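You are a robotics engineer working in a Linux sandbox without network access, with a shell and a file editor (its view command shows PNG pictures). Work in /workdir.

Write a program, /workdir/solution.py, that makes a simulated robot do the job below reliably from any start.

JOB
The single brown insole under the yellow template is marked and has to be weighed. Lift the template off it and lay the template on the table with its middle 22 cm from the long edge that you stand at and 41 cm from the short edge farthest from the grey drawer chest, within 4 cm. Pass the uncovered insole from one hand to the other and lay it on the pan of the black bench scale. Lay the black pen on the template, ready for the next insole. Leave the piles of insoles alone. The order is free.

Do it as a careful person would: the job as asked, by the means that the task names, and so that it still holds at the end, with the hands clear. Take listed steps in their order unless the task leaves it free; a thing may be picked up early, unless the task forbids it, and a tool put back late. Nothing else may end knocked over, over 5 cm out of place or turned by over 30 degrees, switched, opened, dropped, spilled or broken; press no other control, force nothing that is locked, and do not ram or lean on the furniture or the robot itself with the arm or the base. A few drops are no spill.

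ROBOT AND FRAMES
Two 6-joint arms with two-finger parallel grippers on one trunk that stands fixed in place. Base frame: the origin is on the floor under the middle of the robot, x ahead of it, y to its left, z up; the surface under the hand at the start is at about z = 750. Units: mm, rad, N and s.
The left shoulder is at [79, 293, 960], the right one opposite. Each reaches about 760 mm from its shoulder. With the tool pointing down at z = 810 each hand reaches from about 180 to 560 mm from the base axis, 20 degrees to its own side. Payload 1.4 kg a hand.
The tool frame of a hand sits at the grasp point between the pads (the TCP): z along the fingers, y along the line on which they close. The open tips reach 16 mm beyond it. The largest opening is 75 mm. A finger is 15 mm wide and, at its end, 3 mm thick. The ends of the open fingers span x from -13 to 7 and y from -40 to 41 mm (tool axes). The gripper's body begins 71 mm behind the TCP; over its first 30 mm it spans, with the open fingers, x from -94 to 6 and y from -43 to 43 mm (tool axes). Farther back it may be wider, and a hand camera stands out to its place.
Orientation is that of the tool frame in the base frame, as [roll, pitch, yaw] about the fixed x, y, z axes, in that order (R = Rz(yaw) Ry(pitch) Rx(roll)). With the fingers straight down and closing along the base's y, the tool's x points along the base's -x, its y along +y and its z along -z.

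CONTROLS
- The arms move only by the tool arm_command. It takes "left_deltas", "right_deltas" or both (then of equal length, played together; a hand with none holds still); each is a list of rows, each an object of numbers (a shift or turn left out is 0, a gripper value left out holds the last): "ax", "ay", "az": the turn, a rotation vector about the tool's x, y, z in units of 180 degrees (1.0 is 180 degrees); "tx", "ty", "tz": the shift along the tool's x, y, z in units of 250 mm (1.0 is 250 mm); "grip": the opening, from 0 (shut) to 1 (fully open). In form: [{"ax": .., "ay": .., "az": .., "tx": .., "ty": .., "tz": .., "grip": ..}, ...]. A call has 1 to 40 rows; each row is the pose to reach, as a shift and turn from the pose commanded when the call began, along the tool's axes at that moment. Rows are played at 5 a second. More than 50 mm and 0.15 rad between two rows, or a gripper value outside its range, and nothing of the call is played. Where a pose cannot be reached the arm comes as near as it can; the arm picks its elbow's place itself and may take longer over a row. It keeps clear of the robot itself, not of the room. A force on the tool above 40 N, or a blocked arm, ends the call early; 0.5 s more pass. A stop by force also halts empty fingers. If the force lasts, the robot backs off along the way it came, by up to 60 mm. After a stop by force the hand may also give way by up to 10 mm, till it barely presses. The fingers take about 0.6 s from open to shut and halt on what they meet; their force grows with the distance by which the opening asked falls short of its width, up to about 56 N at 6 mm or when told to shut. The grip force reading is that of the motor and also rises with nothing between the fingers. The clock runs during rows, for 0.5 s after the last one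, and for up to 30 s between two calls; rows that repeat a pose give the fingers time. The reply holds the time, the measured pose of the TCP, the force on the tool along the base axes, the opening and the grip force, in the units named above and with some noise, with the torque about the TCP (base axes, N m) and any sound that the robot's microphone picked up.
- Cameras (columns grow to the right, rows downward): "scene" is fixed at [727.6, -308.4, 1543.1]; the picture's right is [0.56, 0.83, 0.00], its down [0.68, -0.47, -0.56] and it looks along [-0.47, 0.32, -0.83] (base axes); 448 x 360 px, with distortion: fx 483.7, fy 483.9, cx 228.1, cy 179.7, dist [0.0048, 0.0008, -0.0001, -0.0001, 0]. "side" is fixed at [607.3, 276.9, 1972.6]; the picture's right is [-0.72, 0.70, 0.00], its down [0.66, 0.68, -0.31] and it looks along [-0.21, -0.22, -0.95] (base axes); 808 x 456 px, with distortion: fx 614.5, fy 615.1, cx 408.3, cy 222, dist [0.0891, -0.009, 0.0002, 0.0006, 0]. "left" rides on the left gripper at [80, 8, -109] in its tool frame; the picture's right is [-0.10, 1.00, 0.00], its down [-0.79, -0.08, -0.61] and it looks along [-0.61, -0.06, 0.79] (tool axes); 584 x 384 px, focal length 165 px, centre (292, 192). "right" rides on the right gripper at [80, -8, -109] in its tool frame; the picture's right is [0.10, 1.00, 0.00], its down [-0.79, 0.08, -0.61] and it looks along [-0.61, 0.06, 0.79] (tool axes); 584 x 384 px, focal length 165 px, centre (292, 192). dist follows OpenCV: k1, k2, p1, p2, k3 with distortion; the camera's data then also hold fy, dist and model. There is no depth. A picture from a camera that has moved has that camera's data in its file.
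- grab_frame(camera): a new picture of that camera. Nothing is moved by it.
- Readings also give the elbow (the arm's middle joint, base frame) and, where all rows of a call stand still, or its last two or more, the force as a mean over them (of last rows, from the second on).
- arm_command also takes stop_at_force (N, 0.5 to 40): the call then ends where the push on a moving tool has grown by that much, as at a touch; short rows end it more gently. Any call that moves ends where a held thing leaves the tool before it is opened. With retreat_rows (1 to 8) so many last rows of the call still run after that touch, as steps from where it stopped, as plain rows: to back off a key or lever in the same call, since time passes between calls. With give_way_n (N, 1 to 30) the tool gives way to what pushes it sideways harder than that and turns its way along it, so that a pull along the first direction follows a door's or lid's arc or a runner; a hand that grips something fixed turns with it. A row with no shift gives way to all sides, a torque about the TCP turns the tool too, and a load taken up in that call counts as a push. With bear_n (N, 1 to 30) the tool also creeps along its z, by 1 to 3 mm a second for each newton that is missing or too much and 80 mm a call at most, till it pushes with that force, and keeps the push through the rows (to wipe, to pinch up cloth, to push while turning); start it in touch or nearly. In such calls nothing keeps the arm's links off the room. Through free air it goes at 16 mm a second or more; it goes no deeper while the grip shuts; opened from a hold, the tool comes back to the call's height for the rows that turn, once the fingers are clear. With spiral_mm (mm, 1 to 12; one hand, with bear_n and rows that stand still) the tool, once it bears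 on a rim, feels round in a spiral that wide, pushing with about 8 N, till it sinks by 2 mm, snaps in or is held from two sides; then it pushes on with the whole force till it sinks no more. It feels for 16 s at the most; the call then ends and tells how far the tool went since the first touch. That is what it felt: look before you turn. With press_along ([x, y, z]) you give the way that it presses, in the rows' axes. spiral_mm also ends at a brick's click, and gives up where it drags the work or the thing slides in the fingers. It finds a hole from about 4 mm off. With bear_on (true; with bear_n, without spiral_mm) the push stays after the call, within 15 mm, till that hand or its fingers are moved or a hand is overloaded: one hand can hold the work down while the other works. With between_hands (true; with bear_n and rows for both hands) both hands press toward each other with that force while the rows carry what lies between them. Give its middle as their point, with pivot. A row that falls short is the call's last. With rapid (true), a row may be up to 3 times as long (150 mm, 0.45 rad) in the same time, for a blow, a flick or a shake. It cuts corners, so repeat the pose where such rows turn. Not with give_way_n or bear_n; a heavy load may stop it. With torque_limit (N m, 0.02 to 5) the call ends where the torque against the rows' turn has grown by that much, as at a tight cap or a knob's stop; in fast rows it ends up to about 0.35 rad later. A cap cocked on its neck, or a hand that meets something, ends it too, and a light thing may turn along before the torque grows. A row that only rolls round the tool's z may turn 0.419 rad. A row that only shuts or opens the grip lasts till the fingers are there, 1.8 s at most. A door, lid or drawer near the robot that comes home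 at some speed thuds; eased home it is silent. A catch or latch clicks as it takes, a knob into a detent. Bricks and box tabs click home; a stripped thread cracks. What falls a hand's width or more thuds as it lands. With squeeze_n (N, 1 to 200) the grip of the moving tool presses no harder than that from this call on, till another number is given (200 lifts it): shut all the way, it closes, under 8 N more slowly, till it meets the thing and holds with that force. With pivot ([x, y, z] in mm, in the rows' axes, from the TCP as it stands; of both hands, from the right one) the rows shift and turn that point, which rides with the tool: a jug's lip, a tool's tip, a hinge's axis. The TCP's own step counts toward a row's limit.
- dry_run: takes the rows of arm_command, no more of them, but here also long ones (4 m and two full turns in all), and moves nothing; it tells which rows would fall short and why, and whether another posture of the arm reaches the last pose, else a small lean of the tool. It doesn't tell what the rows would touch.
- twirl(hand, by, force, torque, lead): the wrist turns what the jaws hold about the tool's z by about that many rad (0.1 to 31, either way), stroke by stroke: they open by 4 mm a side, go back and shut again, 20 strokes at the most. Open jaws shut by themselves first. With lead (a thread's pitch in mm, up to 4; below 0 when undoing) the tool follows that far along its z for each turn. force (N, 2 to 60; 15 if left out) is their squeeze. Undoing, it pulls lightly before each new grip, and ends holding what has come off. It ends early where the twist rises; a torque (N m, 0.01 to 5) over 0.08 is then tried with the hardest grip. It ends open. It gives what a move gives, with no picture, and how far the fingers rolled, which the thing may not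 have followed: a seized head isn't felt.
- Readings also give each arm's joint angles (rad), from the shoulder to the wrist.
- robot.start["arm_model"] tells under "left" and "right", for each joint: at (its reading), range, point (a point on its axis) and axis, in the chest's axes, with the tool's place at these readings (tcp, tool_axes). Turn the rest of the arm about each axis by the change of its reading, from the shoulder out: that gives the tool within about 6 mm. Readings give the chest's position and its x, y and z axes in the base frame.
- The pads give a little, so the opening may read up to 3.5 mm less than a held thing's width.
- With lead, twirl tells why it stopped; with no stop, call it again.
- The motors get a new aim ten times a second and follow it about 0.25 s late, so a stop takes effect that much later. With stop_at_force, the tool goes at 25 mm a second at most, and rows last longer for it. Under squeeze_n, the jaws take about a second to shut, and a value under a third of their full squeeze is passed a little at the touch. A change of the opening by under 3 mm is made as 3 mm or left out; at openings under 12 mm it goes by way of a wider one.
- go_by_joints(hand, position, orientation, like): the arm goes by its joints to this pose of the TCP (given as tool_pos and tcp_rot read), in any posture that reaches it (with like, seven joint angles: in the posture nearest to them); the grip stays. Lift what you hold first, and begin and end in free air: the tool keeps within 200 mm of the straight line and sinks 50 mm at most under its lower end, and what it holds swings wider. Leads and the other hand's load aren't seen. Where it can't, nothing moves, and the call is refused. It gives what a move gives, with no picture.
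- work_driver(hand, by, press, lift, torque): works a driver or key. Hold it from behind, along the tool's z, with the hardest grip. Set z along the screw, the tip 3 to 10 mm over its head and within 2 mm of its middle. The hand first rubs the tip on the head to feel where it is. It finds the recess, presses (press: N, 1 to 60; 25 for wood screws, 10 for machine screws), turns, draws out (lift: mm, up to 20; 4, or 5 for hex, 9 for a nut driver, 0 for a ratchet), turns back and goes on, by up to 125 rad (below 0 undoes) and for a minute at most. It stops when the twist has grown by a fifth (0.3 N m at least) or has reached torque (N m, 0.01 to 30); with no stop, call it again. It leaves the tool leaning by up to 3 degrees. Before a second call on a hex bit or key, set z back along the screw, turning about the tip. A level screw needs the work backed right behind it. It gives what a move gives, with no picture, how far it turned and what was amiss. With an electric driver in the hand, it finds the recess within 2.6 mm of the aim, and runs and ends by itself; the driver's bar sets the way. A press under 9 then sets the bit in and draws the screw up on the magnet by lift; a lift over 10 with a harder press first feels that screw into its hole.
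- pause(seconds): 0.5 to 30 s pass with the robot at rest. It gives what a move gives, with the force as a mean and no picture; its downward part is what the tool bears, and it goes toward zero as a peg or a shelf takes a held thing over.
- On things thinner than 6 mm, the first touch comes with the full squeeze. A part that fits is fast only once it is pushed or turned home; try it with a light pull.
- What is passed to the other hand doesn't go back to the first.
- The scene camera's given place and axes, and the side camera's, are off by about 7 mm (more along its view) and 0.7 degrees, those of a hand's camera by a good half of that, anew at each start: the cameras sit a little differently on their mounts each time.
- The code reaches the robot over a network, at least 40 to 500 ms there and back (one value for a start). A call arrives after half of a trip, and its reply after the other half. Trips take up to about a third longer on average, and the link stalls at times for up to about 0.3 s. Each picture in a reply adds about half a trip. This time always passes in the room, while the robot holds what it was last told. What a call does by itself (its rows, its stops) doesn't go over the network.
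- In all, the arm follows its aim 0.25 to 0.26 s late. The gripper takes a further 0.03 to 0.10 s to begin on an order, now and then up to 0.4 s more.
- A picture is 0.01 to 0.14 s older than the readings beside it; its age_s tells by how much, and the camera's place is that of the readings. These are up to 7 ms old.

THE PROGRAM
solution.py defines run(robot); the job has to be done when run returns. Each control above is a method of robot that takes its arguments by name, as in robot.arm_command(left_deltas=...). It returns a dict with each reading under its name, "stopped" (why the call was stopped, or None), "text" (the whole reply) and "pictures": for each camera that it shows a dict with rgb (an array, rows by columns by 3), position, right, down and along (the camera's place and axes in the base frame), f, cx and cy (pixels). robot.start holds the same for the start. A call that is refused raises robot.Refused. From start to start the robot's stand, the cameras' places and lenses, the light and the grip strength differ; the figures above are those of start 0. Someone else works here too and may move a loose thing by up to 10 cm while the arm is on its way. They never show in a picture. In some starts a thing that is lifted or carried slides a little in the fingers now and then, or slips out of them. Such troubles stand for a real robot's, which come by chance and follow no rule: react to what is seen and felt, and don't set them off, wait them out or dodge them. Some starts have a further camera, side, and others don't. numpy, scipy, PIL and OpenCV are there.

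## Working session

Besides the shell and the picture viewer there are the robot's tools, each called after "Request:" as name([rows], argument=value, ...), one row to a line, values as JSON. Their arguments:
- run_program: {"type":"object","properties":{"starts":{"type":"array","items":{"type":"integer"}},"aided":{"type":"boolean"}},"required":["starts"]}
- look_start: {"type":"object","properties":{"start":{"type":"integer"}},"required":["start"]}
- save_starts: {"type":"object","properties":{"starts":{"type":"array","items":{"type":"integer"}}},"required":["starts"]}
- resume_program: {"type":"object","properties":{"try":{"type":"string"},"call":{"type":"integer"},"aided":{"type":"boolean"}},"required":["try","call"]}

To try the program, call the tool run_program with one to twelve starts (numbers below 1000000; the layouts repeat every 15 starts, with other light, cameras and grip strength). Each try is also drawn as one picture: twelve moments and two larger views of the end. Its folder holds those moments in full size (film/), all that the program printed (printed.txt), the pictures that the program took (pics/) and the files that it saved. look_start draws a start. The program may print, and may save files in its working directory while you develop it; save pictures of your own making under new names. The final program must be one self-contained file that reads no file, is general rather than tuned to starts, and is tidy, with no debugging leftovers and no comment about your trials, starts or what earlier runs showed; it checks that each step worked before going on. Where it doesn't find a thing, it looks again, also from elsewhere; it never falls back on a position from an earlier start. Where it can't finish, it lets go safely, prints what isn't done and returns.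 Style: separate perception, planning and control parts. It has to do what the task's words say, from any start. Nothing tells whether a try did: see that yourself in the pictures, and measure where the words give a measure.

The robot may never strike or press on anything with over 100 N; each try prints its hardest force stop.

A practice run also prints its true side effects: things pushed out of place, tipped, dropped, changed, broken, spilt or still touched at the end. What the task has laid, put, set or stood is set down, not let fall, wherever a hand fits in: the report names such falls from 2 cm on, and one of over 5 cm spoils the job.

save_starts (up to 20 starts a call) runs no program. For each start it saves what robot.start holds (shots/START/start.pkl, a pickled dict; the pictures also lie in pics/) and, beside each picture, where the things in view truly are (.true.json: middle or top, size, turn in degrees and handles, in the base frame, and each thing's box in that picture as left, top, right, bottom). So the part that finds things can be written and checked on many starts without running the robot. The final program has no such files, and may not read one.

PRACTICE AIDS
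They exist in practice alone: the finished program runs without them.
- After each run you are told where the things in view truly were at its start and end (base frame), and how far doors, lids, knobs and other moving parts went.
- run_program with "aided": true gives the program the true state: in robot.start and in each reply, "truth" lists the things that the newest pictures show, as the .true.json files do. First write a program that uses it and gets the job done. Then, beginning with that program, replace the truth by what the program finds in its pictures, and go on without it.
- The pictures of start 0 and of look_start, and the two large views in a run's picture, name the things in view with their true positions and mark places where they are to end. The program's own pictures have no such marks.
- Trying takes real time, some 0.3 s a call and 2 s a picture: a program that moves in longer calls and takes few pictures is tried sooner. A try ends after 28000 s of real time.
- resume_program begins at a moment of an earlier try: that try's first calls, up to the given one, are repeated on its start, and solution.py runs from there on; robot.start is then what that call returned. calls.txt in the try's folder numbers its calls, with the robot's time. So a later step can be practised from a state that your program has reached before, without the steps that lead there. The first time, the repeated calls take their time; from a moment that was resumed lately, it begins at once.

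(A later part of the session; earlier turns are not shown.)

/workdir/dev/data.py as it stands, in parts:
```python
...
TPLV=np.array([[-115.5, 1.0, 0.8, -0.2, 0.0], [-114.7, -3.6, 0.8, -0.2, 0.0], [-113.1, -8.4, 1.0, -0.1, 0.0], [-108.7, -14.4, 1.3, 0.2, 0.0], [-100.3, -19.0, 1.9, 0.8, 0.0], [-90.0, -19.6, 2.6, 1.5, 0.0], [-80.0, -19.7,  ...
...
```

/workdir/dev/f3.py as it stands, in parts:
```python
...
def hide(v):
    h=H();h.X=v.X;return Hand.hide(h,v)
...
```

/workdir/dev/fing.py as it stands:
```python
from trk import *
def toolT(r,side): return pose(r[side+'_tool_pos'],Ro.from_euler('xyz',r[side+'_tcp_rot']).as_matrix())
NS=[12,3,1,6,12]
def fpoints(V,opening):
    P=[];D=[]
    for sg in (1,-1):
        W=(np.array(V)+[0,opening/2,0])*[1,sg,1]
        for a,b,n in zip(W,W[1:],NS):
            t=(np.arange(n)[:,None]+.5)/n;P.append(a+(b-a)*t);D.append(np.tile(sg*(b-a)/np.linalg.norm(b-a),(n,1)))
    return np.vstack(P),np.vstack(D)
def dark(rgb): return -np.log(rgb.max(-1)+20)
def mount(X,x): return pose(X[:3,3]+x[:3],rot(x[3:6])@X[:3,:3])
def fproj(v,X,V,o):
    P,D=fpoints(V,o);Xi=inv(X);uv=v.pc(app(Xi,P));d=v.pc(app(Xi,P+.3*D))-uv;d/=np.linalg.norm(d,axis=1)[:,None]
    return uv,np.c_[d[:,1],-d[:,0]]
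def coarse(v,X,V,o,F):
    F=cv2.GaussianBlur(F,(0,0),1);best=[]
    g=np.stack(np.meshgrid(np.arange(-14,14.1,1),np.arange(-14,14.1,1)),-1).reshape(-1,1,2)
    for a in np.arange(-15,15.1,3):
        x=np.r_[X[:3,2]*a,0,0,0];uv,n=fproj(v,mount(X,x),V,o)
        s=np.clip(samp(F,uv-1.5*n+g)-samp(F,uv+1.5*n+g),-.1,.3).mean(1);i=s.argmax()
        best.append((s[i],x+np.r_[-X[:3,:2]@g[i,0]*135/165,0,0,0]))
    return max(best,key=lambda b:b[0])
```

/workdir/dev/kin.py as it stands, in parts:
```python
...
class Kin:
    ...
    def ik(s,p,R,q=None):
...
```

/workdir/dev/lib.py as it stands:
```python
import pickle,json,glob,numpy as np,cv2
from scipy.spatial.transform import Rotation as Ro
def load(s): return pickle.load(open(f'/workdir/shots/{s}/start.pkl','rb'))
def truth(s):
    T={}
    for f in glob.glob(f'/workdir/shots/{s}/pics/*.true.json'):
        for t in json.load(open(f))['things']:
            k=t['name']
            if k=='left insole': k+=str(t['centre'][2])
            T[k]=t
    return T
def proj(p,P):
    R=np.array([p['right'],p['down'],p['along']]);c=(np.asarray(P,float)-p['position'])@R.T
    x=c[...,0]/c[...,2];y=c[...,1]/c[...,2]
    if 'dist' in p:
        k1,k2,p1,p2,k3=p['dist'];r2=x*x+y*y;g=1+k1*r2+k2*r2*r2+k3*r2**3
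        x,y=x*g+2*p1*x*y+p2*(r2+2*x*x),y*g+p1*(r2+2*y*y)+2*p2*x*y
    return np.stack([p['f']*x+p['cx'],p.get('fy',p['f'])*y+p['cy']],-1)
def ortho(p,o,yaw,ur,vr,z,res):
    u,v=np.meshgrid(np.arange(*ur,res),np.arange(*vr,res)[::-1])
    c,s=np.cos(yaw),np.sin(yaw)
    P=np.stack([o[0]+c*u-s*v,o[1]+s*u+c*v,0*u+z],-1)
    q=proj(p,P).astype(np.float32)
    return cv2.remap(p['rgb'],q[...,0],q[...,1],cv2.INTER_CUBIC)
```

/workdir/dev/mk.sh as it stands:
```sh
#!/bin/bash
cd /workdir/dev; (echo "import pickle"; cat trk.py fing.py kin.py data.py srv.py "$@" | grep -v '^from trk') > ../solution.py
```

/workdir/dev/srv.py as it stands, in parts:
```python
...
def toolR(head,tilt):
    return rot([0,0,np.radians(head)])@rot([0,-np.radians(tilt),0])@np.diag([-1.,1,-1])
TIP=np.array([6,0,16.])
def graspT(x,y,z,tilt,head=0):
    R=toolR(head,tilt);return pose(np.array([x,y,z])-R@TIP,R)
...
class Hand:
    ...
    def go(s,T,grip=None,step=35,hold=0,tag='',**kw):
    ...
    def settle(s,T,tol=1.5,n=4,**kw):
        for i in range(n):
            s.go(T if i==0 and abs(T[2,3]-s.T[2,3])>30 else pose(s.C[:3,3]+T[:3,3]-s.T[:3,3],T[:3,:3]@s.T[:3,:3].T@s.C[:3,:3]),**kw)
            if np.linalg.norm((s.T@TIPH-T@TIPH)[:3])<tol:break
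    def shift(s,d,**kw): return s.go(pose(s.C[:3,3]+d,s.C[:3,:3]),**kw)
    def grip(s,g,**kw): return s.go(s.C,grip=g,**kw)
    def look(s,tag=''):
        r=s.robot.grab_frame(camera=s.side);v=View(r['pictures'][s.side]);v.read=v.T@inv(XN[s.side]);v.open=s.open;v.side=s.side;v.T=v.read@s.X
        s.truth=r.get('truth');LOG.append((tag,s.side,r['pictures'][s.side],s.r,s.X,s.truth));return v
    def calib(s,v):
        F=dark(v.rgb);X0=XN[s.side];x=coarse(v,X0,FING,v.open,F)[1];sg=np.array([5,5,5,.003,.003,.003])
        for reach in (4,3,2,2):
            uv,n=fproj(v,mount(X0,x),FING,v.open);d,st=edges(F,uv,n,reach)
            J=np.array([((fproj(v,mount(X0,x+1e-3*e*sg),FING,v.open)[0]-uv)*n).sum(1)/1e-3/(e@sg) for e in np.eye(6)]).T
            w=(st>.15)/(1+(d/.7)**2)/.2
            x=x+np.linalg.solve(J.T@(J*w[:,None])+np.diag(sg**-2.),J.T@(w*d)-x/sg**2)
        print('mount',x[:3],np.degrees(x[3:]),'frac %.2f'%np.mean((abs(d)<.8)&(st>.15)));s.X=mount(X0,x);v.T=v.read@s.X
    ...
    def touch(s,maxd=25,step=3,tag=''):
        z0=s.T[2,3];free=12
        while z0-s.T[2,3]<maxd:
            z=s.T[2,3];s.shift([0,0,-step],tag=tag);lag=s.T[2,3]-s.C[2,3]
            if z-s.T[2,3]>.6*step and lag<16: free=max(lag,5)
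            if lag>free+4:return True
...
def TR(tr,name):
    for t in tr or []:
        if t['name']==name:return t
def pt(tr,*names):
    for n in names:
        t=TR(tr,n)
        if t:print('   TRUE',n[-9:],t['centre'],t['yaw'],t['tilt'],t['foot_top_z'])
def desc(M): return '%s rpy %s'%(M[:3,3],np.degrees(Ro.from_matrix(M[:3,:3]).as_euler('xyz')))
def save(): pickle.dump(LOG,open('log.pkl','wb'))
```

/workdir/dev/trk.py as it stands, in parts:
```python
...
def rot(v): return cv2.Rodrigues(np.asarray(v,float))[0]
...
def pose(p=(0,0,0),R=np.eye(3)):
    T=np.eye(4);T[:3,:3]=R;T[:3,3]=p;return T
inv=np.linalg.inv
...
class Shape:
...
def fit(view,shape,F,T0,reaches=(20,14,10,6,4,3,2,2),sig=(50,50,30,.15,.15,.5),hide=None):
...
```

View /workdir/dev/out/m_scene.png

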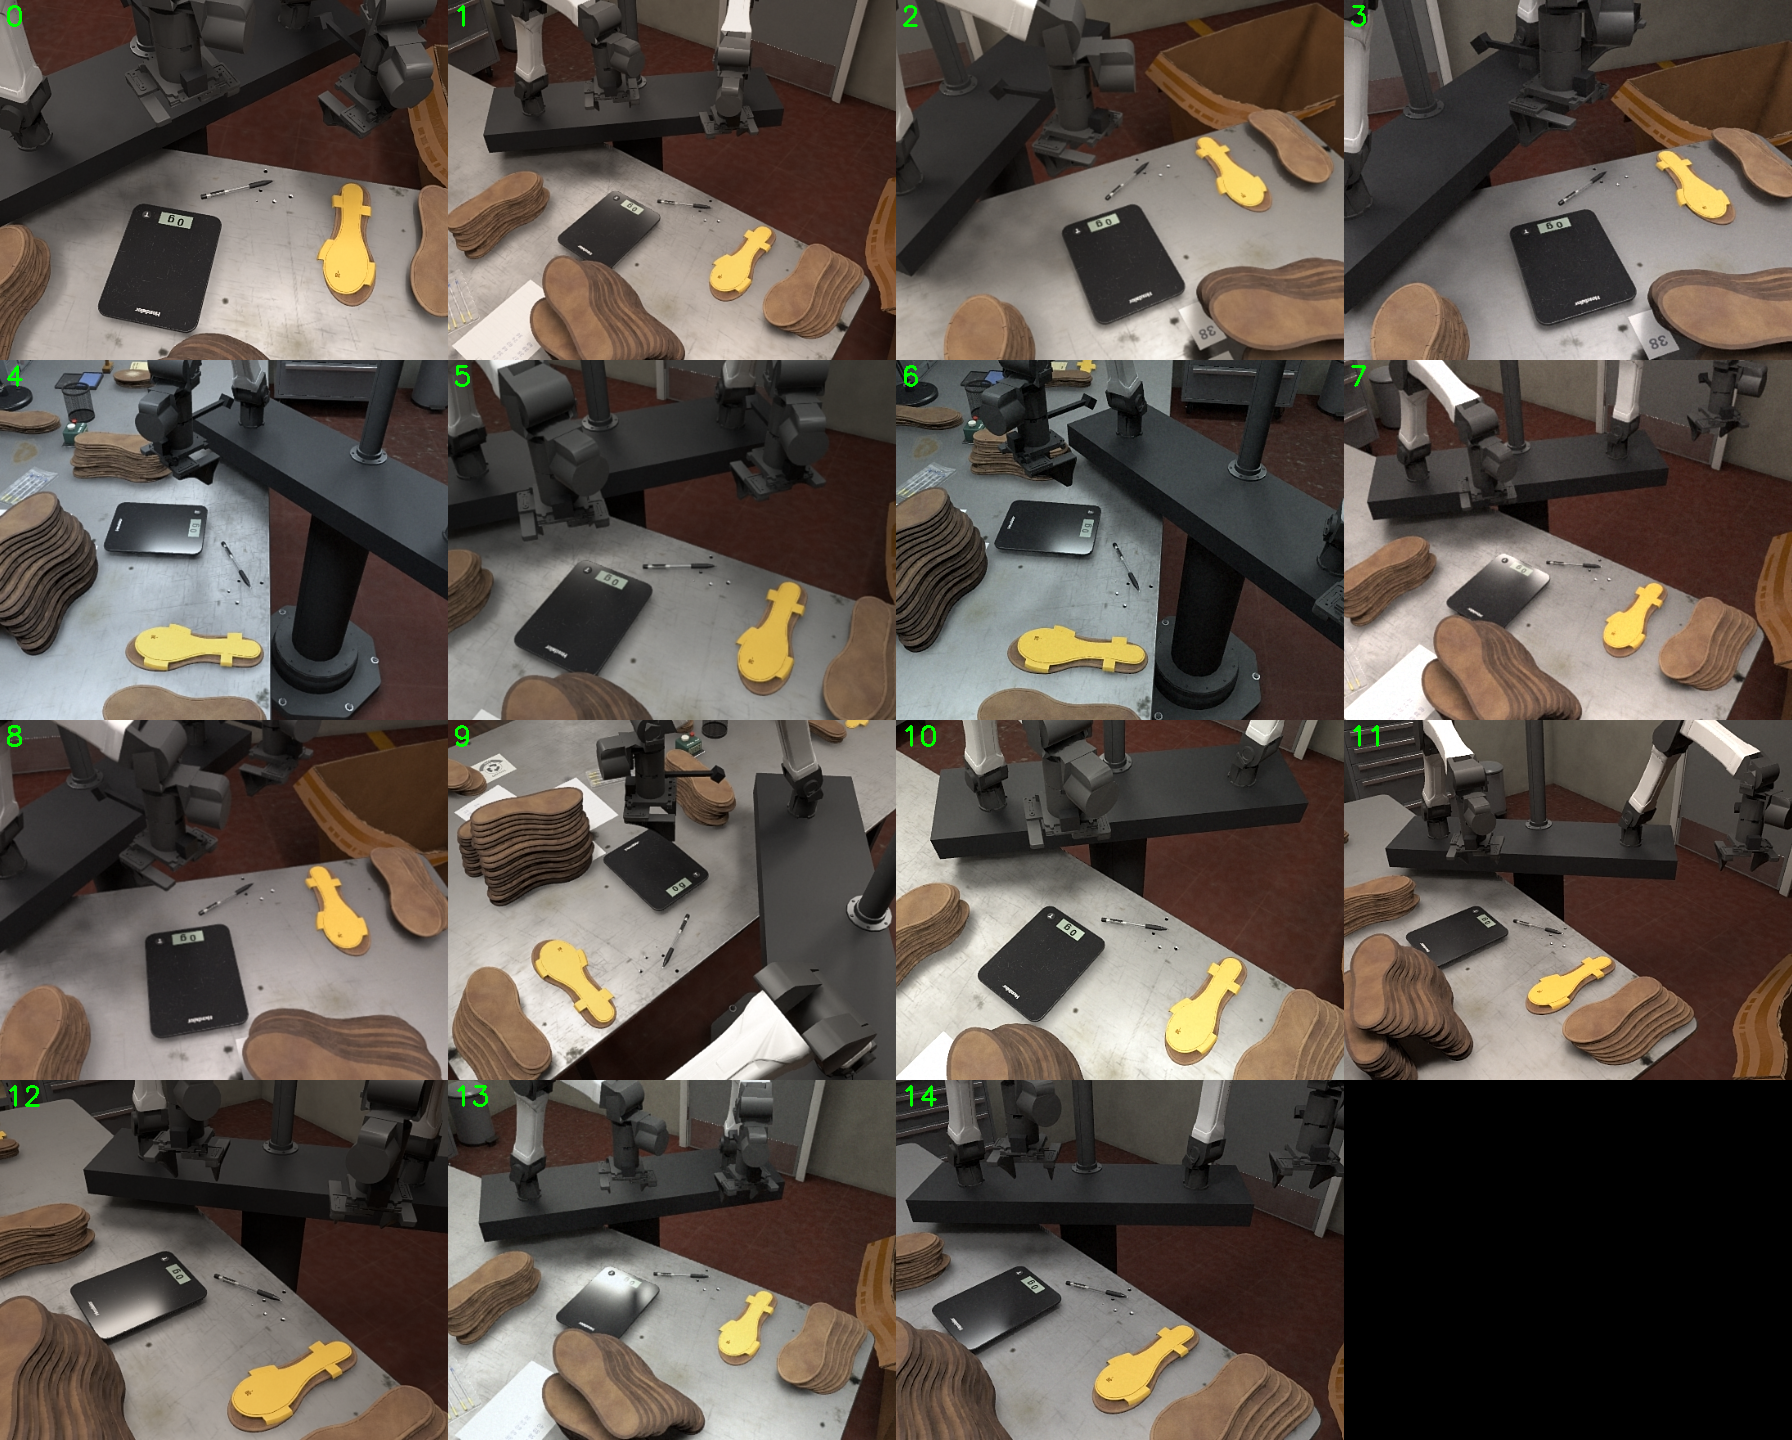

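View /workdir/dev/out/m_side.png

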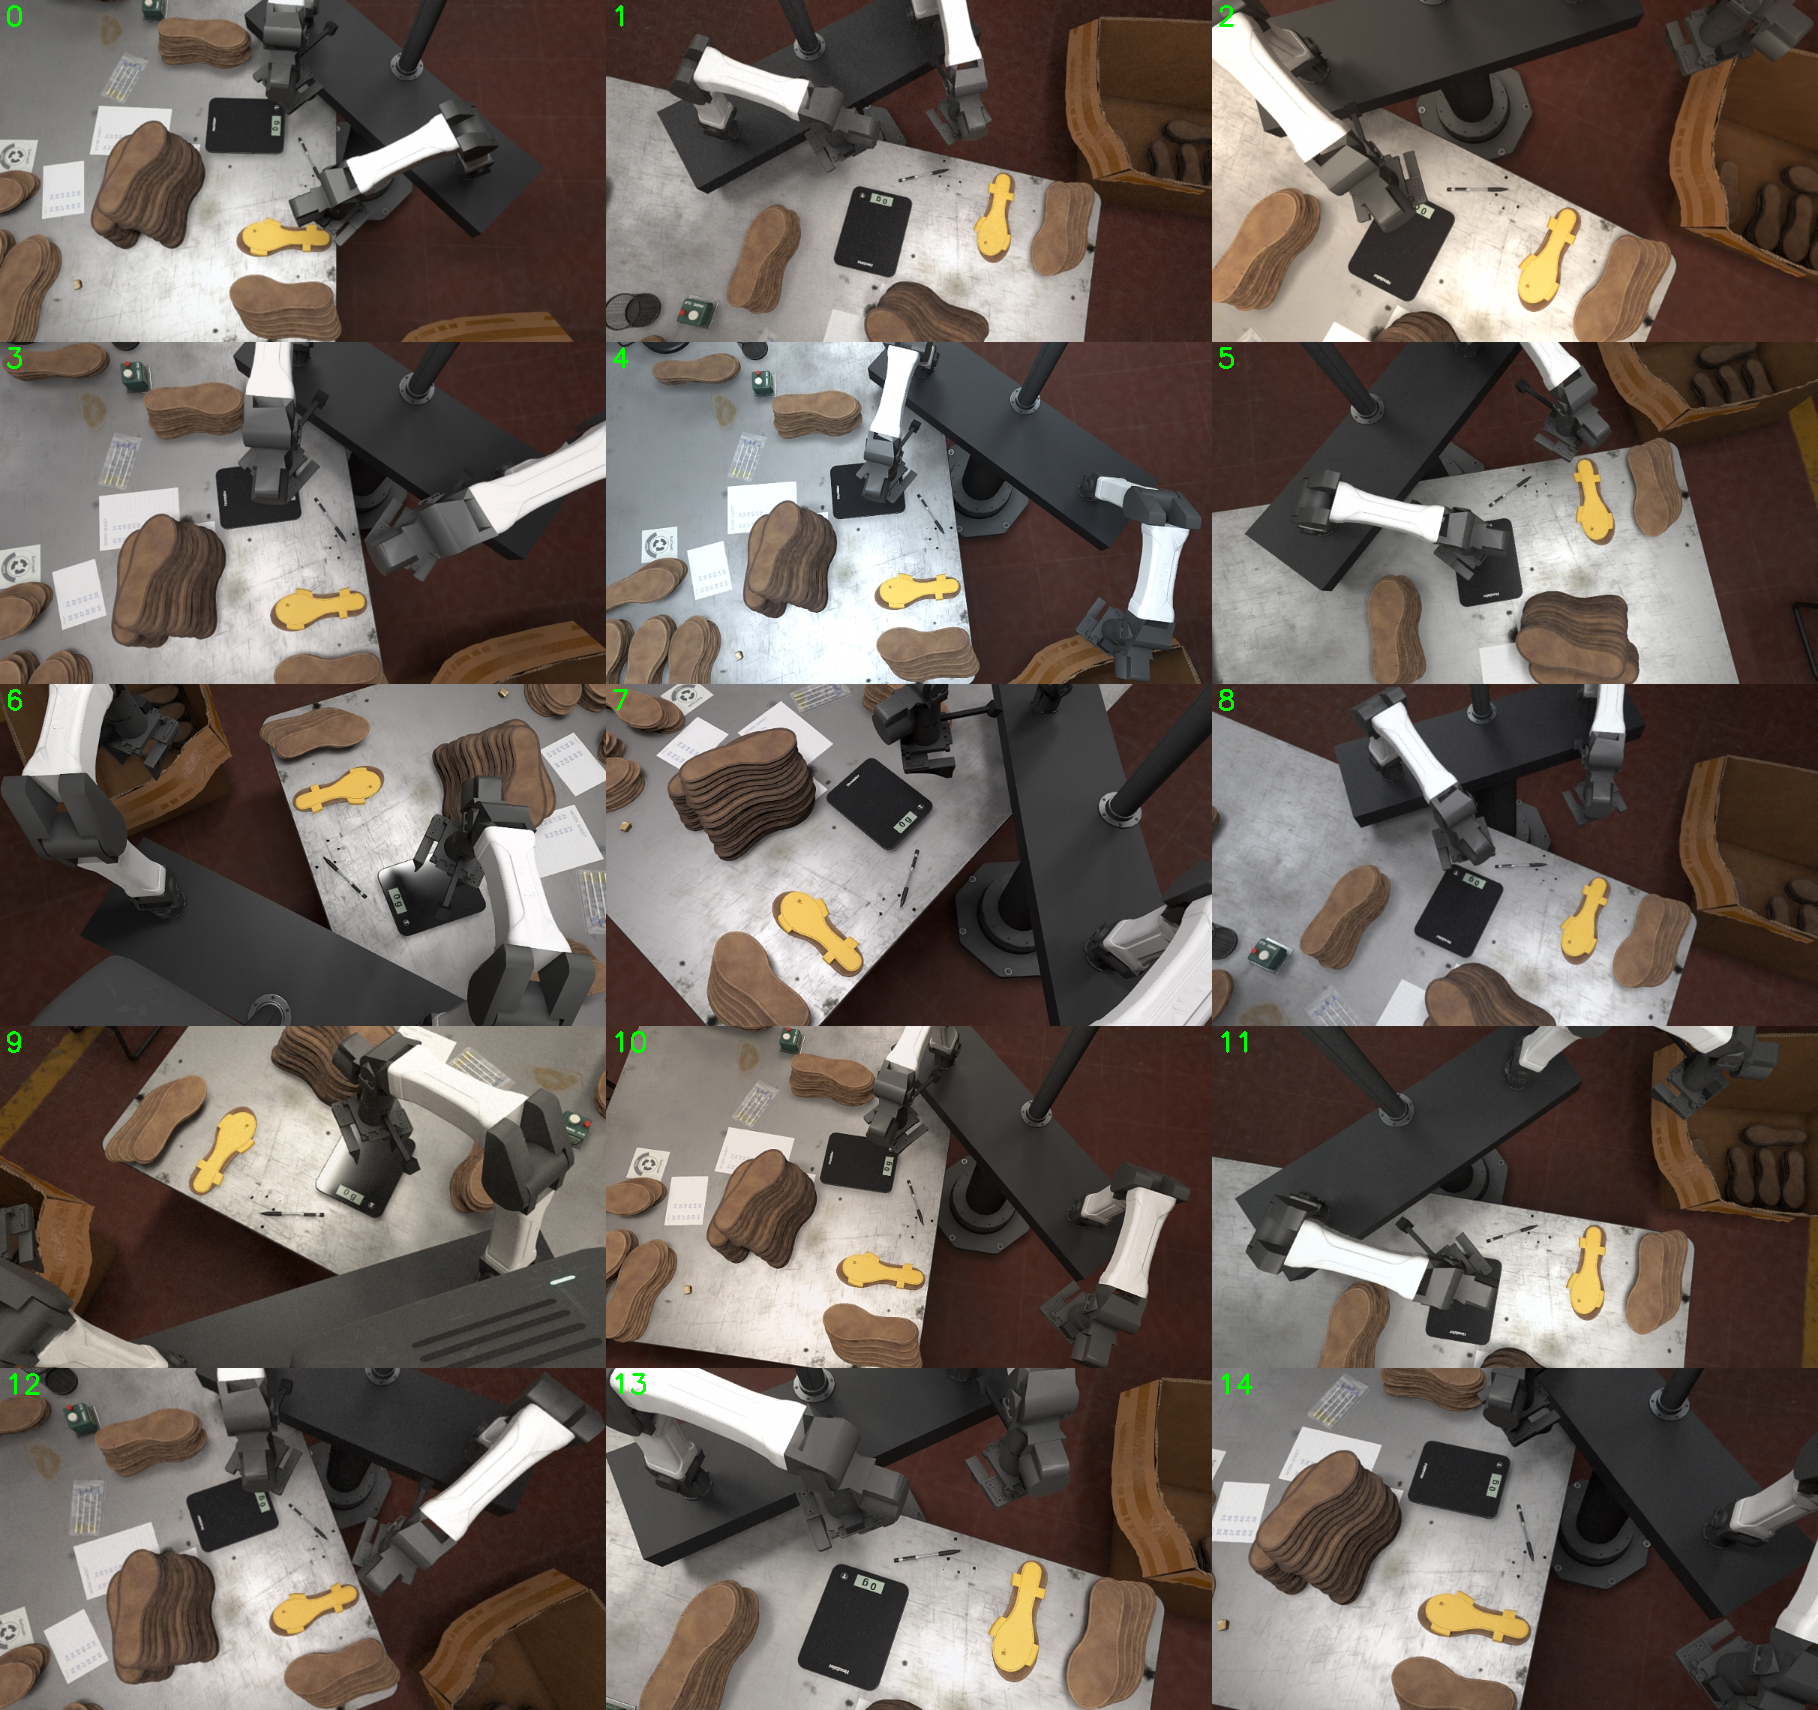

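View /workdir/dev/out/m_left.png

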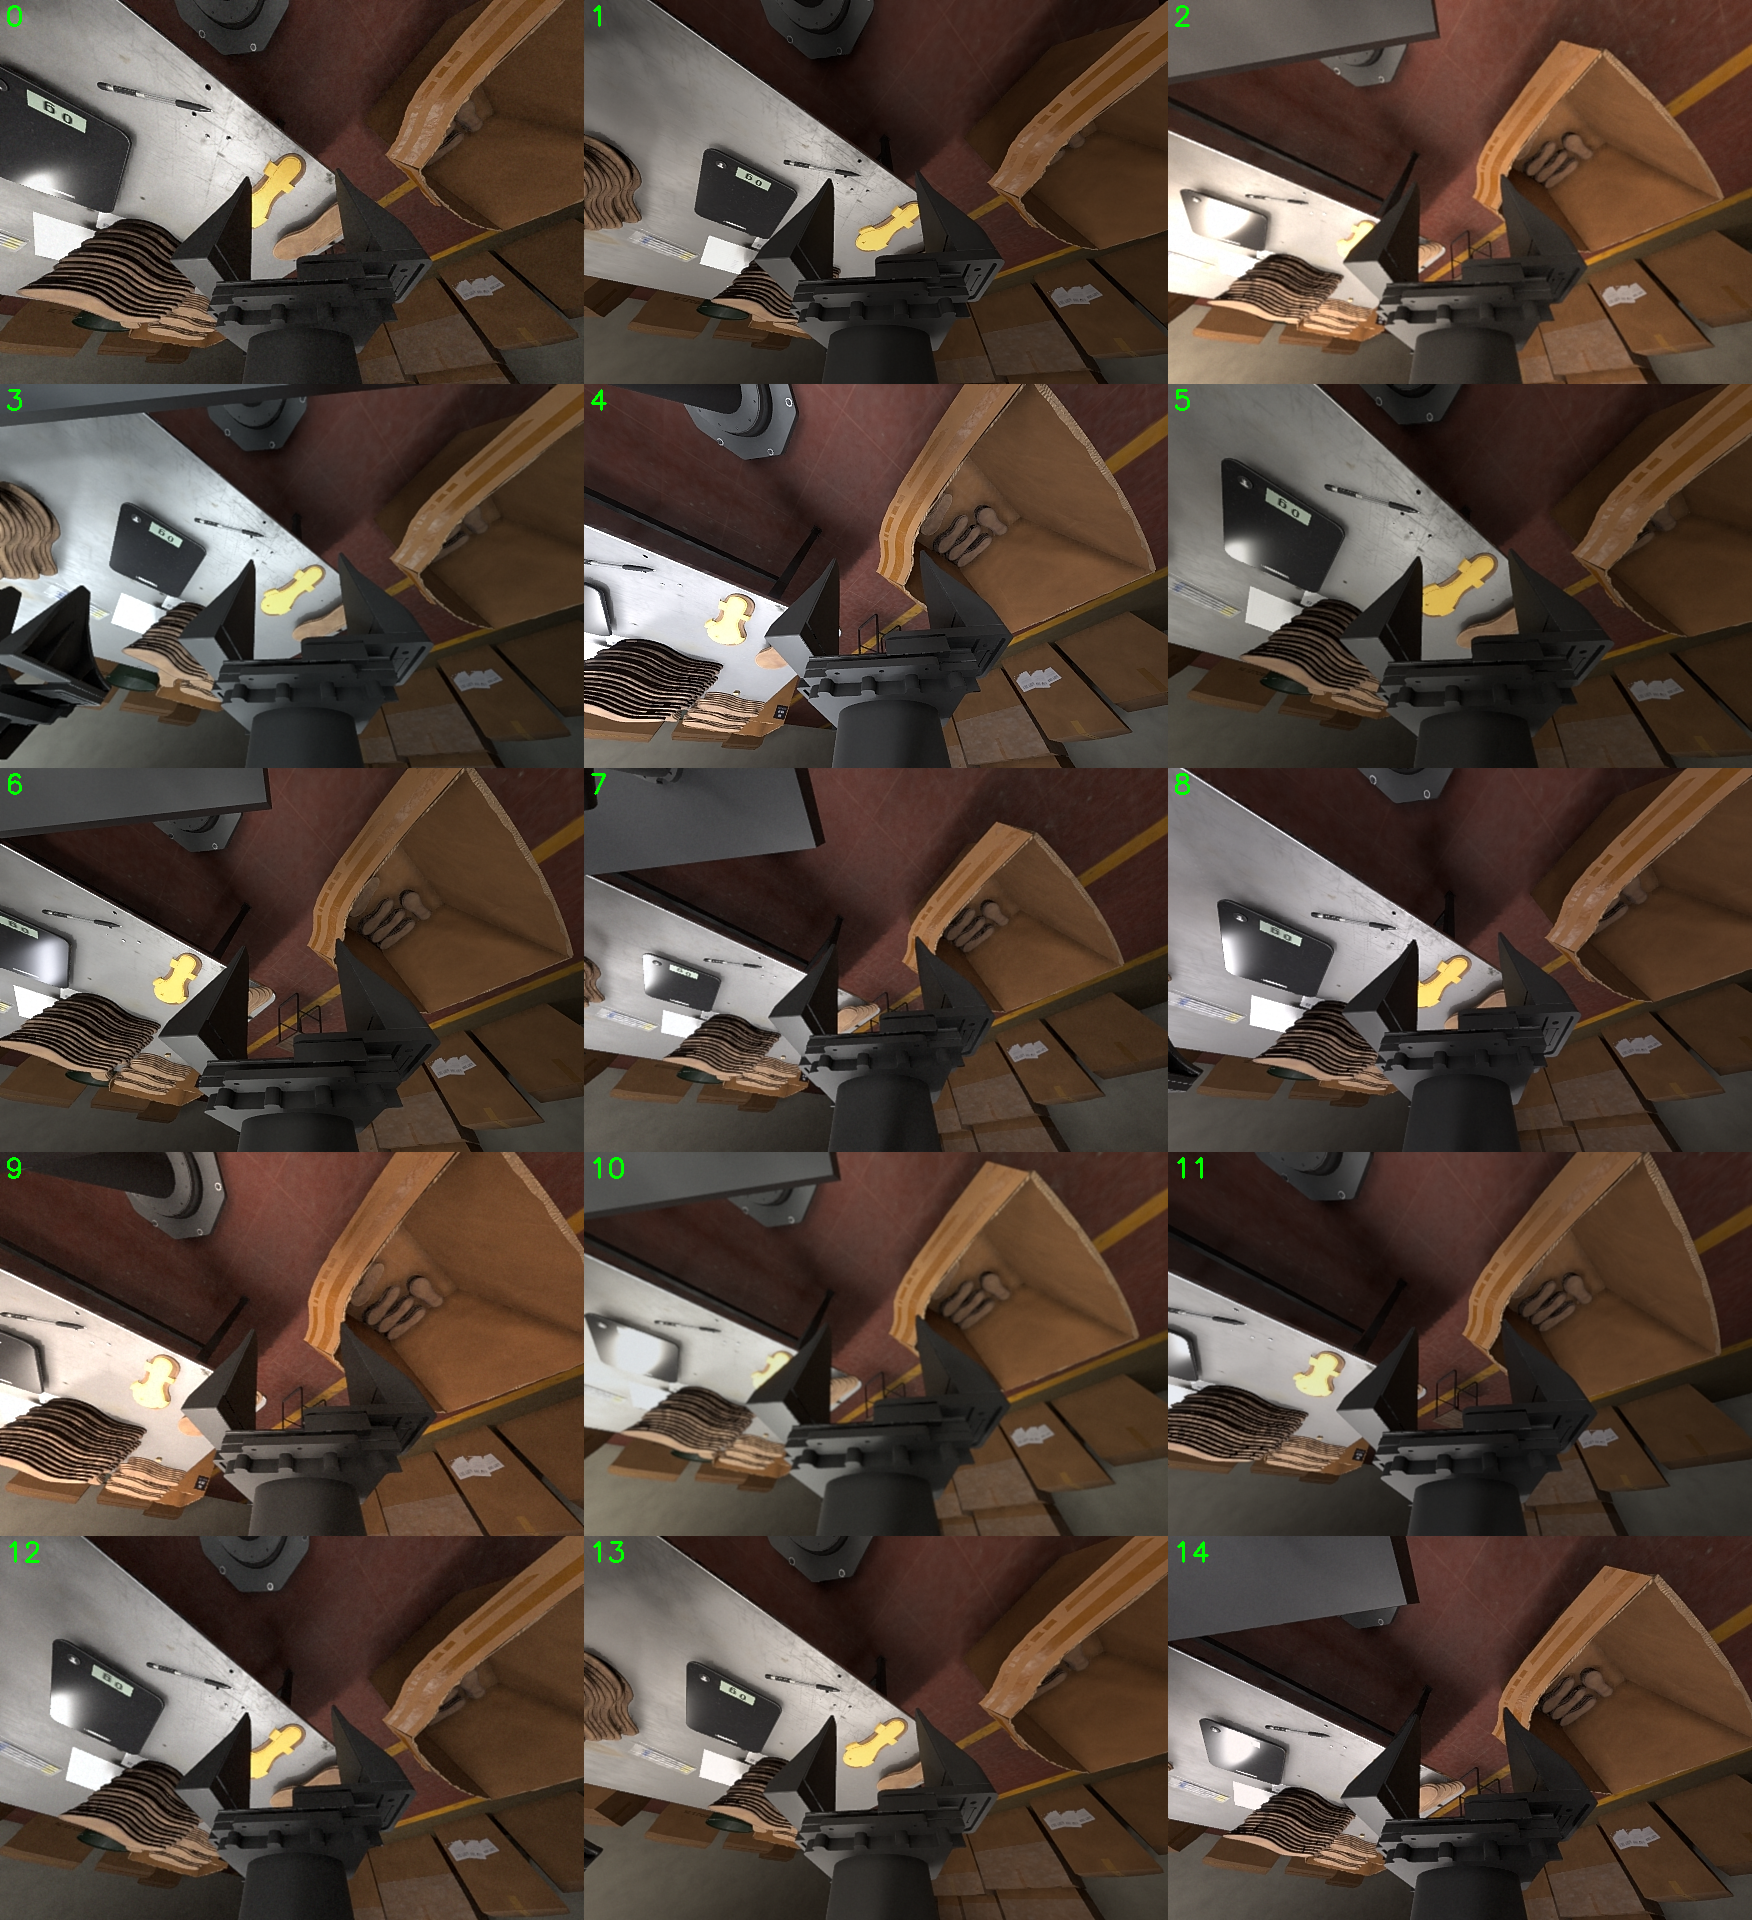

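```bash
cd /workdir/dev; python3 - <<'E'
import numpy as np
v=np.round(np.load('out/ins.npy'),1).tolist()
open('data.py','a').write('\nINSV=np.array(%s)\n'%v)
E
cat > k2.py <<'E'
from lib import *
from trk import *
from kin import Kin
exec(open('srv.py').read().split('LOG=[]')[0])
d=load(0);KL=Kin(d,'left');KR=Kin(d,'right');print(KL.lim.T, KL.pt, KL.ax, KL.p0)
def marg(K,T):
    q,e=K.ik(T[:3,3],T[:3,:3],np.array([0,1.2,1.2,.5,0,0.]) if 0 else None)
    if e>1: return -1
    return min((q-K.lim[:,0]).min(),(K.lim[:,1]-q).min())
for yaw in (-60,-75,-90,-105,-120,-135):
    print('yaw',yaw,'rows x 350..600, cols y 100..-200 (insole centre)')
    for x in range(350,601,50):
        s=''
        for y in range(100,-201,-50):
            O=pose([x,y,800],rot([0,0,np.radians(yaw)]))
            a=marg(KL,O@graspT(-88,0,-5,36));b=marg(KR,O@graspT(-10,0,-10,36,180));c=marg(KR,O@graspT(-10,0,-50,36,180))
            s+=' %5.2f/%5.2f'%(a,min(b,c))
        print(x,s)
E
python3 k2.py
```

```text
[[-2.6 -1.5  0.  -1.5  0.  -2.1]
 [ 3.   2.1  3.1  1.5  3.1  2.1]] [[  59.9  299.9  919.1]
 [  78.5  292.5  960. ]
 [ 170.   255.9 1204.9]
 [ 402.2  163.3 1170.8]
 [ 439.3  148.5 1097.1]
 [ 402.9  163.3 1061.5]] [[ 0.   0.  -1. ]
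 [ 0.4  0.9  0. ]
 [ 0.4  0.9  0. ]
 [ 0.4  0.9  0. ]
 [ 0.9 -0.4  0. ]
 [-0.  -0.   1. ]] [360.1 163.9 930.1]
yaw -60 rows x 350..600, cols y 100..-200 (insole centre)
350   0.40/ 0.79  0.46/ 0.77  0.56/ 0.67  0.69/ 0.54  0.85/ 0.39  1.04/ 0.22  1.25/ 0.05
400   0.60/ 0.58  0.65/ 0.65  0.73/ 0.58  0.86/ 0.46  1.01/ 0.32  1.19/ 0.18  1.36/ 0.02
450   0.81/-1.00  0.85/ 0.40  0.93/ 0.46  1.05/ 0.39  1.20/ 0.27  1.37/ 0.14  1.25/ 0.00
500   1.04/-1.00  1.08/-1.00  1.16/-1.00  1.24/ 0.19  1.30/ 0.22  1.25/ 0.11  1.11/-1.00
550   1.06/-1.00  1.11/-1.00  1.16/-1.00  1.22/-1.00  1.18/-1.00  1.09/-1.00  0.78/-1.00
600   1.06/-1.00  1.09/-1.00  1.09/-1.00  1.06/-1.00  0.96/-1.00  0.62/-1.00 -1.00/-1.00
yaw -75 rows x 350..600, cols y 100..-200 (insole centre)
350   0.59/ 1.02  0.61/ 1.00  0.68/ 0.97  0.79/ 0.86  0.93/ 0.71  1.10/ 0.54  1.30/ 0.35
400   0.80/ 0.87  0.82/ 0.93  0.88/ 0.90  0.98/ 0.78  1.12/ 0.64  1.24/ 0.49  1.28/ 0.32
450   0.97/ 0.64  1.01/ 0.74  1.06/ 0.77  1.11/ 0.72  1.15/ 0.59  1.20/ 0.45  1.15/ 0.30
500   0.96/-1.00  1.00/ 0.40  1.04/ 0.53  1.08/ 0.56  1.12/ 0.54  1.08/ 0.42  0.96/ 0.29
550   0.89/-1.00  0.95/-1.00  0.99/-1.00  0.99/-1.00  0.95/ 0.21  0.82/ 0.21 -1.00/ 0.16
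600   0.71/-1.00  0.76/-1.00  0.77/-1.00  0.74/-1.00  0.42/-1.00 -1.00/-1.00 -1.00/-1.00
yaw -90 rows x 350..600, cols y 100..-200 (insole centre)
350   0.68/ 1.15  0.83/ 1.11  0.88/ 1.05  0.97/ 0.93  1.07/ 0.83  1.11/ 0.78  1.15/ 0.67
400   0.65/ 1.10  0.82/ 1.07  0.96/ 1.04  1.00/ 1.00  1.04/ 0.96  1.08/ 0.82  1.08/ 0.64
450   0.63/ 0.92  0.78/ 0.99  0.92/ 1.01  0.98/ 0.98  1.01/ 0.91  0.98/ 0.78  0.90/ 0.63
500   0.61/ 0.42  0.75/ 0.78  0.82/ 0.84  0.84/ 0.85  0.82/ 0.83  0.76/ 0.74  0.33/ 0.61
550   0.50/-1.00  0.57/-1.00  0.60/ 0.51  0.59/ 0.61  0.47/ 0.61 -1.00/ 0.58 -1.00/ 0.51
600  -1.00/-1.00 -1.00/-1.00 -1.00/-1.00 -1.00/-1.00 -1.00/-1.00 -1.00/-1.00 -1.00/-1.00
yaw -105 rows x 350..600, cols y 100..-200 (insole centre)
350   0.35/ 1.28  0.53/ 1.14  0.69/ 0.97  0.83/ 0.83  0.96/ 0.73  0.99/ 0.67  0.94/ 0.64
400   0.33/ 1.18  0.48/ 1.21  0.63/ 1.17  0.76/ 1.04  0.84/ 0.95  0.82/ 0.89  0.74/ 0.87
450   0.31/ 1.05  0.45/ 1.16  0.58/ 1.13  0.65/ 1.09  0.64/ 1.04  0.58/ 1.00 -1.00/ 0.95
500   0.30/ 0.78  0.36/ 1.00  0.40/ 1.07  0.38/ 1.07  0.20/ 1.03 -1.00/ 0.99 -1.00/ 0.93
550  -1.00/-1.00 -1.00/ 0.51 -1.00/ 0.85 -1.00/ 0.90 -1.00/ 0.90 -1.00/ 0.87 -1.00/ 0.82
600  -1.00/-1.00 -1.00/-1.00 -1.00/-1.00 -1.00/ 0.21 -1.00/ 0.62 -1.00/ 0.62 -1.00/ 0.58
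yaw -120 rows x 350..600, cols y 100..-200 (insole centre)
350   0.07/ 1.30  0.22/ 1.09  0.37/ 0.92  0.50/ 0.77  0.62/ 0.66  0.63/ 0.58  0.53/ 0.54
400   0.05/ 1.20  0.18/ 1.28  0.31/ 1.11  0.43/ 0.97  0.44/ 0.86  0.35/ 0.79 -1.00/ 0.76
450   0.03/ 1.08  0.15/ 1.19  0.21/ 1.28  0.16/ 1.19 -1.00/ 1.09 -1.00/ 1.02 -1.00/ 0.99
500  -1.00/ 0.91 -1.00/ 1.05 -1.00/ 1.15 -1.00/ 1.20 -1.00/ 1.15 -1.00/ 1.10 -1.00/ 1.05
550  -1.00/-1.00 -1.00/ 0.77 -1.00/ 0.98 -1.00/ 1.07 -1.00/ 1.11 -1.00/ 1.09 -1.00/ 1.04
600  -1.00/-1.00 -1.00/-1.00 -1.00/ 0.21 -1.00/ 0.73 -1.00/ 0.90 -1.00/ 0.91 -1.00/ 0.88
yaw -135 rows x 350..600, cols y 100..-200 (insole centre)
350  -1.00/ 1.29 -1.00/ 1.09  0.08/ 0.90  0.19/ 0.75  0.25/ 0.62 -1.00/ 0.52 -1.00/ 0.47
400  -1.00/ 1.20 -1.00/ 1.26  0.02/ 1.08 -1.00/ 0.93 -1.00/ 0.81 -1.00/ 0.73 -1.00/ 0.68
450  -1.00/ 1.09 -1.00/ 1.21 -1.00/ 1.29 -1.00/ 1.14 -1.00/ 1.03 -1.00/ 0.95 -1.00/ 0.91
500  -1.00/ 0.94 -1.00/ 1.07 -1.00/ 1.17 -1.00/ 1.25 -1.00/ 1.27 -1.00/ 1.20 -1.00/ 1.15
550  -1.00/ 0.21 -1.00/ 0.87 -1.00/ 1.02 -1.00/ 1.10 -1.00/ 1.17 -1.00/ 1.21 -1.00/ 1.17
600  -1.00/-1.00 -1.00/-1.00 -1.00/ 0.61 -1.00/ 0.90 -1.00/ 0.99 -1.00/ 1.04 -1.00/ 1.07
```

```bash
cd /workdir/dev; cat > e7.py <<'E'
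WIDE=(30,20,20,14,10,6,4,3,2,2)
def run(robot):
  try:
    tr=robot.start['truth']
    t=TR(tr,'left marking template');c=np.array(t['centre']);S=Shape(TPLV);SI=Shape(INSV);ci=np.array(TR(tr,'right insole')['centre'])
    O=pose(c+[0,0,1.3],rot([0,0,np.radians(t['yaw'])])@rot([.05,0,0]))
    L=Hand(robot,'left');R=Hand(robot,'right');R.go(pose([300,-300,1000],R.T[:3,:3]))
    R.go(pose(c+[-34,-175,70],toolR(0,10)));v=R.look('rcal');R.calib(v);R.go(pose([300,-300,1000],toolR(0,0)))
    L.go(O@graspT(-60,2,130,35));L.go(O@graspT(-22,2,80,35))
    v=L.look('hover');L.calib(v)
    def see(tag,H=L,sh=S,f=yellow,pr=True,**kw):
        nonlocal O
        v=H.look(tag);O,q=fit(v,sh,f(v.rgb),O,hide=H.hide(v),**kw)
        if pr:print(tag,'%.2f'%q['frac'],'tip',desc(inv(O)@v.read@pose(TIP,toolR(0,35).T)),'obj',desc(O))
    see('h80',reaches=WIDE,pr=0)
    L.settle(O@graspT(-22,2,35,35),tol=3,grip=44);see('h35',pr=0)
    L.settle(O@graspT(-22,2,12,35));see('h12',pr=0)
    L.settle(O@graspT(-22,2,8,35),tol=1)
    L.touch(step=2.5);see('touch')
    L.grip(0,squeeze_n=35,hold=2,tag='close');see('closed',pr=0)
    M=inv(L.T)@O
    L.shift([0,0,50],step=10);O=L.T@M;see('lifted',pr=0)
    G=pose(c+[-34,-155,0],rot([0,0,-np.pi/4]))
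    M=inv(L.T)@O
    L.settle(pose([0,0,35])@G@inv(M),tol=4)
    L.settle(pose([0,0,8])@G@inv(M),tol=3);L.touch()
    L.shift([0,0,4]);L.grip(48,hold=1);L.shift([0,0,70]);L.grip(75)
    O=pose(ci+[0,0,-1],rot([0,0,-np.pi/4]));I=dict(sh=SI,f=brown)
    L.go(O@graspT(-50,-2,80,35));see('i80',reaches=WIDE,**I)
    L.settle(O@graspT(-88,-1.7,35,35),tol=3);see('i35',**I)
    L.settle(O@graspT(-88,-1.7,12,35));see('i12',**I)
    L.settle(O@graspT(-88,-1.7,6,35),tol=1);see('i6',**I)
    L.touch(step=2.5);see('itouch',**I)
    L.grip(0,squeeze_n=35,hold=2,tag='close');see('iclosed',**I);M=inv(L.T)@O
    L.shift([0,0,55],step=10,tag='lift');O=L.T@M;see('ilifted',**I);pt(L.truth,'right insole');M=inv(L.T)@O
    Hd=pose([470,-30,800],rot([0,0,-np.pi/2]))
    L.settle(Hd@inv(M),tol=3);O=L.T@M;see('ihand',**I);pt(L.truth,'right insole');M=inv(L.T)@O;OL=O
    R.go(O@graspT(60,-4,120,35,180));R.go(O@graspT(30,-4,60,35,180));see('r60',H=R,reaches=WIDE,**I)
    R.settle(O@graspT(0,-4,30,35,180),tol=3,tag='r30');see('r30',H=R,**I)
    R.settle(O@graspT(-10,-5,12,35,180),tol=2,tag='r12');see('r12',H=R,**I)
    R.settle(O@graspT(-10,-5,-8,35,180),tol=2,tag='r-8');see('r-8',H=R,**I);robot.grab_frame(camera='side');L.look('lview')
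    R.grip(0,squeeze_n=35,hold=2,tag='rclose');see('rclosed',H=R,**I);pt(R.truth,'right insole')
    L.grip(75,hold=1,tag='lopen');see('lopen',H=R,**I)
    L.shift([0,20,40],tag='lup');L.shift([-50,150,60]);see('lgone',H=R,**I);pt(R.truth,'right insole');M=inv(R.T)@O
    pan=np.array(TR(tr,'bench scale pan')['top']);P=pose(pan+[0,0,5],rot([0,0,-np.pi*.75]))
    R.settle(pose([0,0,35])@P@inv(M),tol=3);O=R.T@M;see('over',H=R,**I);pt(R.truth,'right insole');M=inv(R.T)@O
    R.settle(pose([0,0,14])@P@inv(M),tol=3);R.touch(step=2.5,tag='t');O=R.T@M;see('down',H=R,**I);pt(R.truth,'right insole')
    R.shift([0,0,4]);R.grip(75,hold=1);see('open',H=R,**I);R.shift([0,0,80]);see('off',H=R,**I);pt(R.truth,'right insole')
    R.go(pose([300,-300,1000],toolR(0,0)))
    p=TR(tr,'pen');O=pose(p['centre'],rot([0,0,np.radians(p['yaw'])]))
    for h,tl in ((120,10),(80,20),(40,25)):
        L.go(O@graspT(-10,0,h,tl),grip=40);L.look('pen')
    L.settle(O@graspT(-10,0,20,25));L.look('pen')
  finally: save()
E
./mk.sh e7.py
```

```text
(no output)
```

Request:
run_program(starts=[0], aided=true)

```text
start 0: the program ran to its end; ended at 110 s after 127 calls; force stops 0; side effects: none; picture: runs/010_start0/film.png
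truly, at the start (base frame, mm): left marking template middle [501.0, 98.0, 759.0], turned -45.0 degrees; table marking spot top [481.0, -85.0, 750.0], turned -135.0 degrees; right insole middle [510.0, 99.0, 756.0], turned -45.0 degrees; bench scale pan top [380.0, -225.0, 768.0], turned -135.0 degrees; pen middle [305.0, -11.0, 755.0], turned -108.0 degrees; bench scale tare button middle [268.0, -190.0, 769.0], slid to -0.0 (shut 0.0, open 2.0); left insole middle [611.0, 197.0, 791.0], turned -45.0 degrees; left insole middle [608.0, 202.0, 785.0], turned -45.0 degrees; bench scale middle [368.0, -212.0, 759.0], turned -135.0 degrees; left insole middle [619.0, 214.0, 780.0], turned -47.0 degrees; left insole middle [624.0, 230.0, 774.0], turned -49.0 degrees; left insole middle [629.0, 243.0, 767.0], turned -51.0 degrees; left insole middle [633.0, 253.0, 761.0], turned -51.0 degrees; left insole middle [636.0, 262.0, 755.0], turned -52.0 degrees; paper slip middle [541.0, -272.0, 751.0], its own corners [[532.0, -228.0, 750.0], [497.0, -264.0, 750.0], [549.0, -316.0, 750.0], [585.0, -281.0, 750.0]], 100% lying open; marked left insole middle [273.0, -479.0, 805.0], turned 136.0 degrees
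truly, at the end (base frame, mm): left marking template middle [458.0, -71.0, 755.0], turned -41.0 degrees; table marking spot top [481.0, -85.0, 750.0], turned -135.0 degrees; right insole middle [545.0, 69.0, 756.0], turned -44.0 degrees; bench scale pan top [380.0, -225.0, 768.0], turned -135.0 degrees; pen middle [305.0, -11.0, 755.0], turned -108.0 degrees; bench scale tare button middle [268.0, -190.0, 769.0], slid to -0.0 (shut 0.0, open 2.0); bench scale middle [368.0, -212.0, 759.0], turned -135.0 degrees; marked left insole middle [273.0, -489.0, 818.0], turned 132.0 degrees; marked left insole middle [273.0, -479.0, 805.0], turned 136.0 degrees; marked left insole middle [275.0, -495.0, 824.0], turned 131.0 degrees; marked left insole middle [279.0, -492.0, 812.0], turned 132.0 degrees; marked left insole middle [283.0, -482.0, 793.0], turned 136.0 degrees; marked left insole middle [285.0, -487.0, 799.0], turned 135.0 degrees; marked left insole middle [288.0, -467.0, 768.0], turned 137.0 degrees; marked left insole middle [292.0, -486.0, 787.0], turned 138.0 degrees; marked left insole middle [300.0, -485.0, 781.0], turned 138.0 degrees
truly, parts that move: bench scale tare button slides from 0 (shut) to 2 (open) mm: -0 at the start, -0 to -0 on the way, -0 at the end
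 open 75.0 0.0 
r12 0.21 tip [  2.7 -18.2  30.5] rpy [  -0.1   -3.8 -176.5] obj [511.  -38.6 767.1] rpy [ -9.1   4.5 -76.8]
r-8 p [440.7 -42.5 806.1] err [-65.6  -7.9  29.3] F [ 1.2  0.3 -2.1] open 75.0 0.1 
r-8 p [513.8 -37.2 812.3] err [-58.2 -10.5  64.8] F [-5.2 -0.6 -0.3] open 75.0 0.1 
r-8 p [515.9 -34.4 797.5] err [-48.6 -10.3  85.5] F [ 2.9  2.1 -0.8] open 75.0 0.0 
r-8 p [510.8 -34.4 774.7] err [-44.2 -10.1  83.5] F [-2.4 -1.3  1.4] open 75.0 0.0 
r-8 0.35 tip [  0.4 -15.   -5.6] rpy [  -1.1   -1.  -170.2] obj [523.1 -28.5 761.7] rpy [-10.6   1.9 -86.4]
rclose p [512.1 -33.8 775.6] err [-42.9  -9.5  84.4] F [-0.9  0.   2.1] open 0.0 32.5 
rclosed 0.30 tip [ -1.7 -13.6  -4.9] rpy [  -5.4    0.7 -168.8] obj [523.2 -30.5 760.6] rpy [-15.2   2.8 -88. ]
   TRUE ht insole [545.0, 69.0, 756.0] -44.0 0 [750.0, 761.0]
lopen p [435.1 141.5 829.5] err [0.6 0.6 1.1] F [-1.1 -0.3  0.4] open 74.7 0.0 
lopen 0.28 tip [ -1.  -16.2  -4.9] rpy [  -5.7    0.9 -166.9] obj [525.7 -30.2 759.8] rpy [-15.6   2.4 -89.9]
lup p [432.4 161.5 861.7] err [-2.1  0.6 -6.7] F [ 1.5  0.1 -2.3] open 74.7 0.0 
lgone 0.29 tip [ -0.6 -17.4  -4.7] rpy [  -5.6    0.8 -165.8] obj [526.8 -30.1 759.4] rpy [-15.5   2.1 -91. ]
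   TRUE ht insole [545.0, 69.0, 756.0] -44.0 0 [750.0, 761.0]
over 0.43 tip [ 29.2 -11.1 -11.7] rpy [  -7.8   -7.  -168.5] obj [ 404.7 -195.1  813.4] rpy [  -0.2   -7.5 -131.9]
   TRUE ht insole [545.0, 69.0, 756.0] -44.0 0 [750.0, 761.0]
t p [ 345.4 -240.9  789. ] err [-42.   21.3   3.4] F [-3.6  0.4  2.5] open 0.0 32.7 
t p [ 346.6 -240.6  787.7] err [-40.8  21.6   4.6] F [-2.3 -0.1  2.3] open 0.0 32.4 
t p [ 346.9 -241.3  785.4] err [-40.5  20.9   4.8] F [-2.3 -1.   1.6] open 0.0 31.8 
t p [ 347.3 -241.2  782.8] err [-40.1  21.    4.7] F [-1.6 -0.2  1.5] open 0.0 32.4 
t p [ 348.8 -240.9  782.2] err [-38.6  21.3   6.6] F [-2.7 -0.8  3.7] open 0.0 32.0 
t p [ 350.4 -241.   782. ] err [-37.   21.2   8.9] F [-4.5  0.3  7.7] open 0.0 32.3 
t p [ 351.8 -239.8  781.7] err [-35.6  22.4  11.1] F [-6.2 -1.1  8.9] open 0.0 32.3 
down 0.62 tip [ 41.6  -2.7 -19.2] rpy [ -7.6 -17.  178.8] obj [ 383.5 -199.5  778.8] rpy [   0.2   -9.  -122.1]
   TRUE ht insole [545.0, 69.0, 756.0] -44.0 0 [750.0, 761.0]
open 0.48 tip [ 22.1  -3.8 -14.3] rpy [-10.9 -19.1 174.8] obj [ 384.1 -217.3  782.7] rpy [  -1.7  -10.1 -117.3]
off 0.38 tip [-17.6 -44.6  20.1] rpy [ -0.6 -19.7 142.2] obj [ 381.9 -257.   822.2] rpy [ -2.3 -14.1 -86.7]
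   TRUE ht insole [545.0, 69.0, 756.0] -44.0 0 [750.0, 761.0]
```

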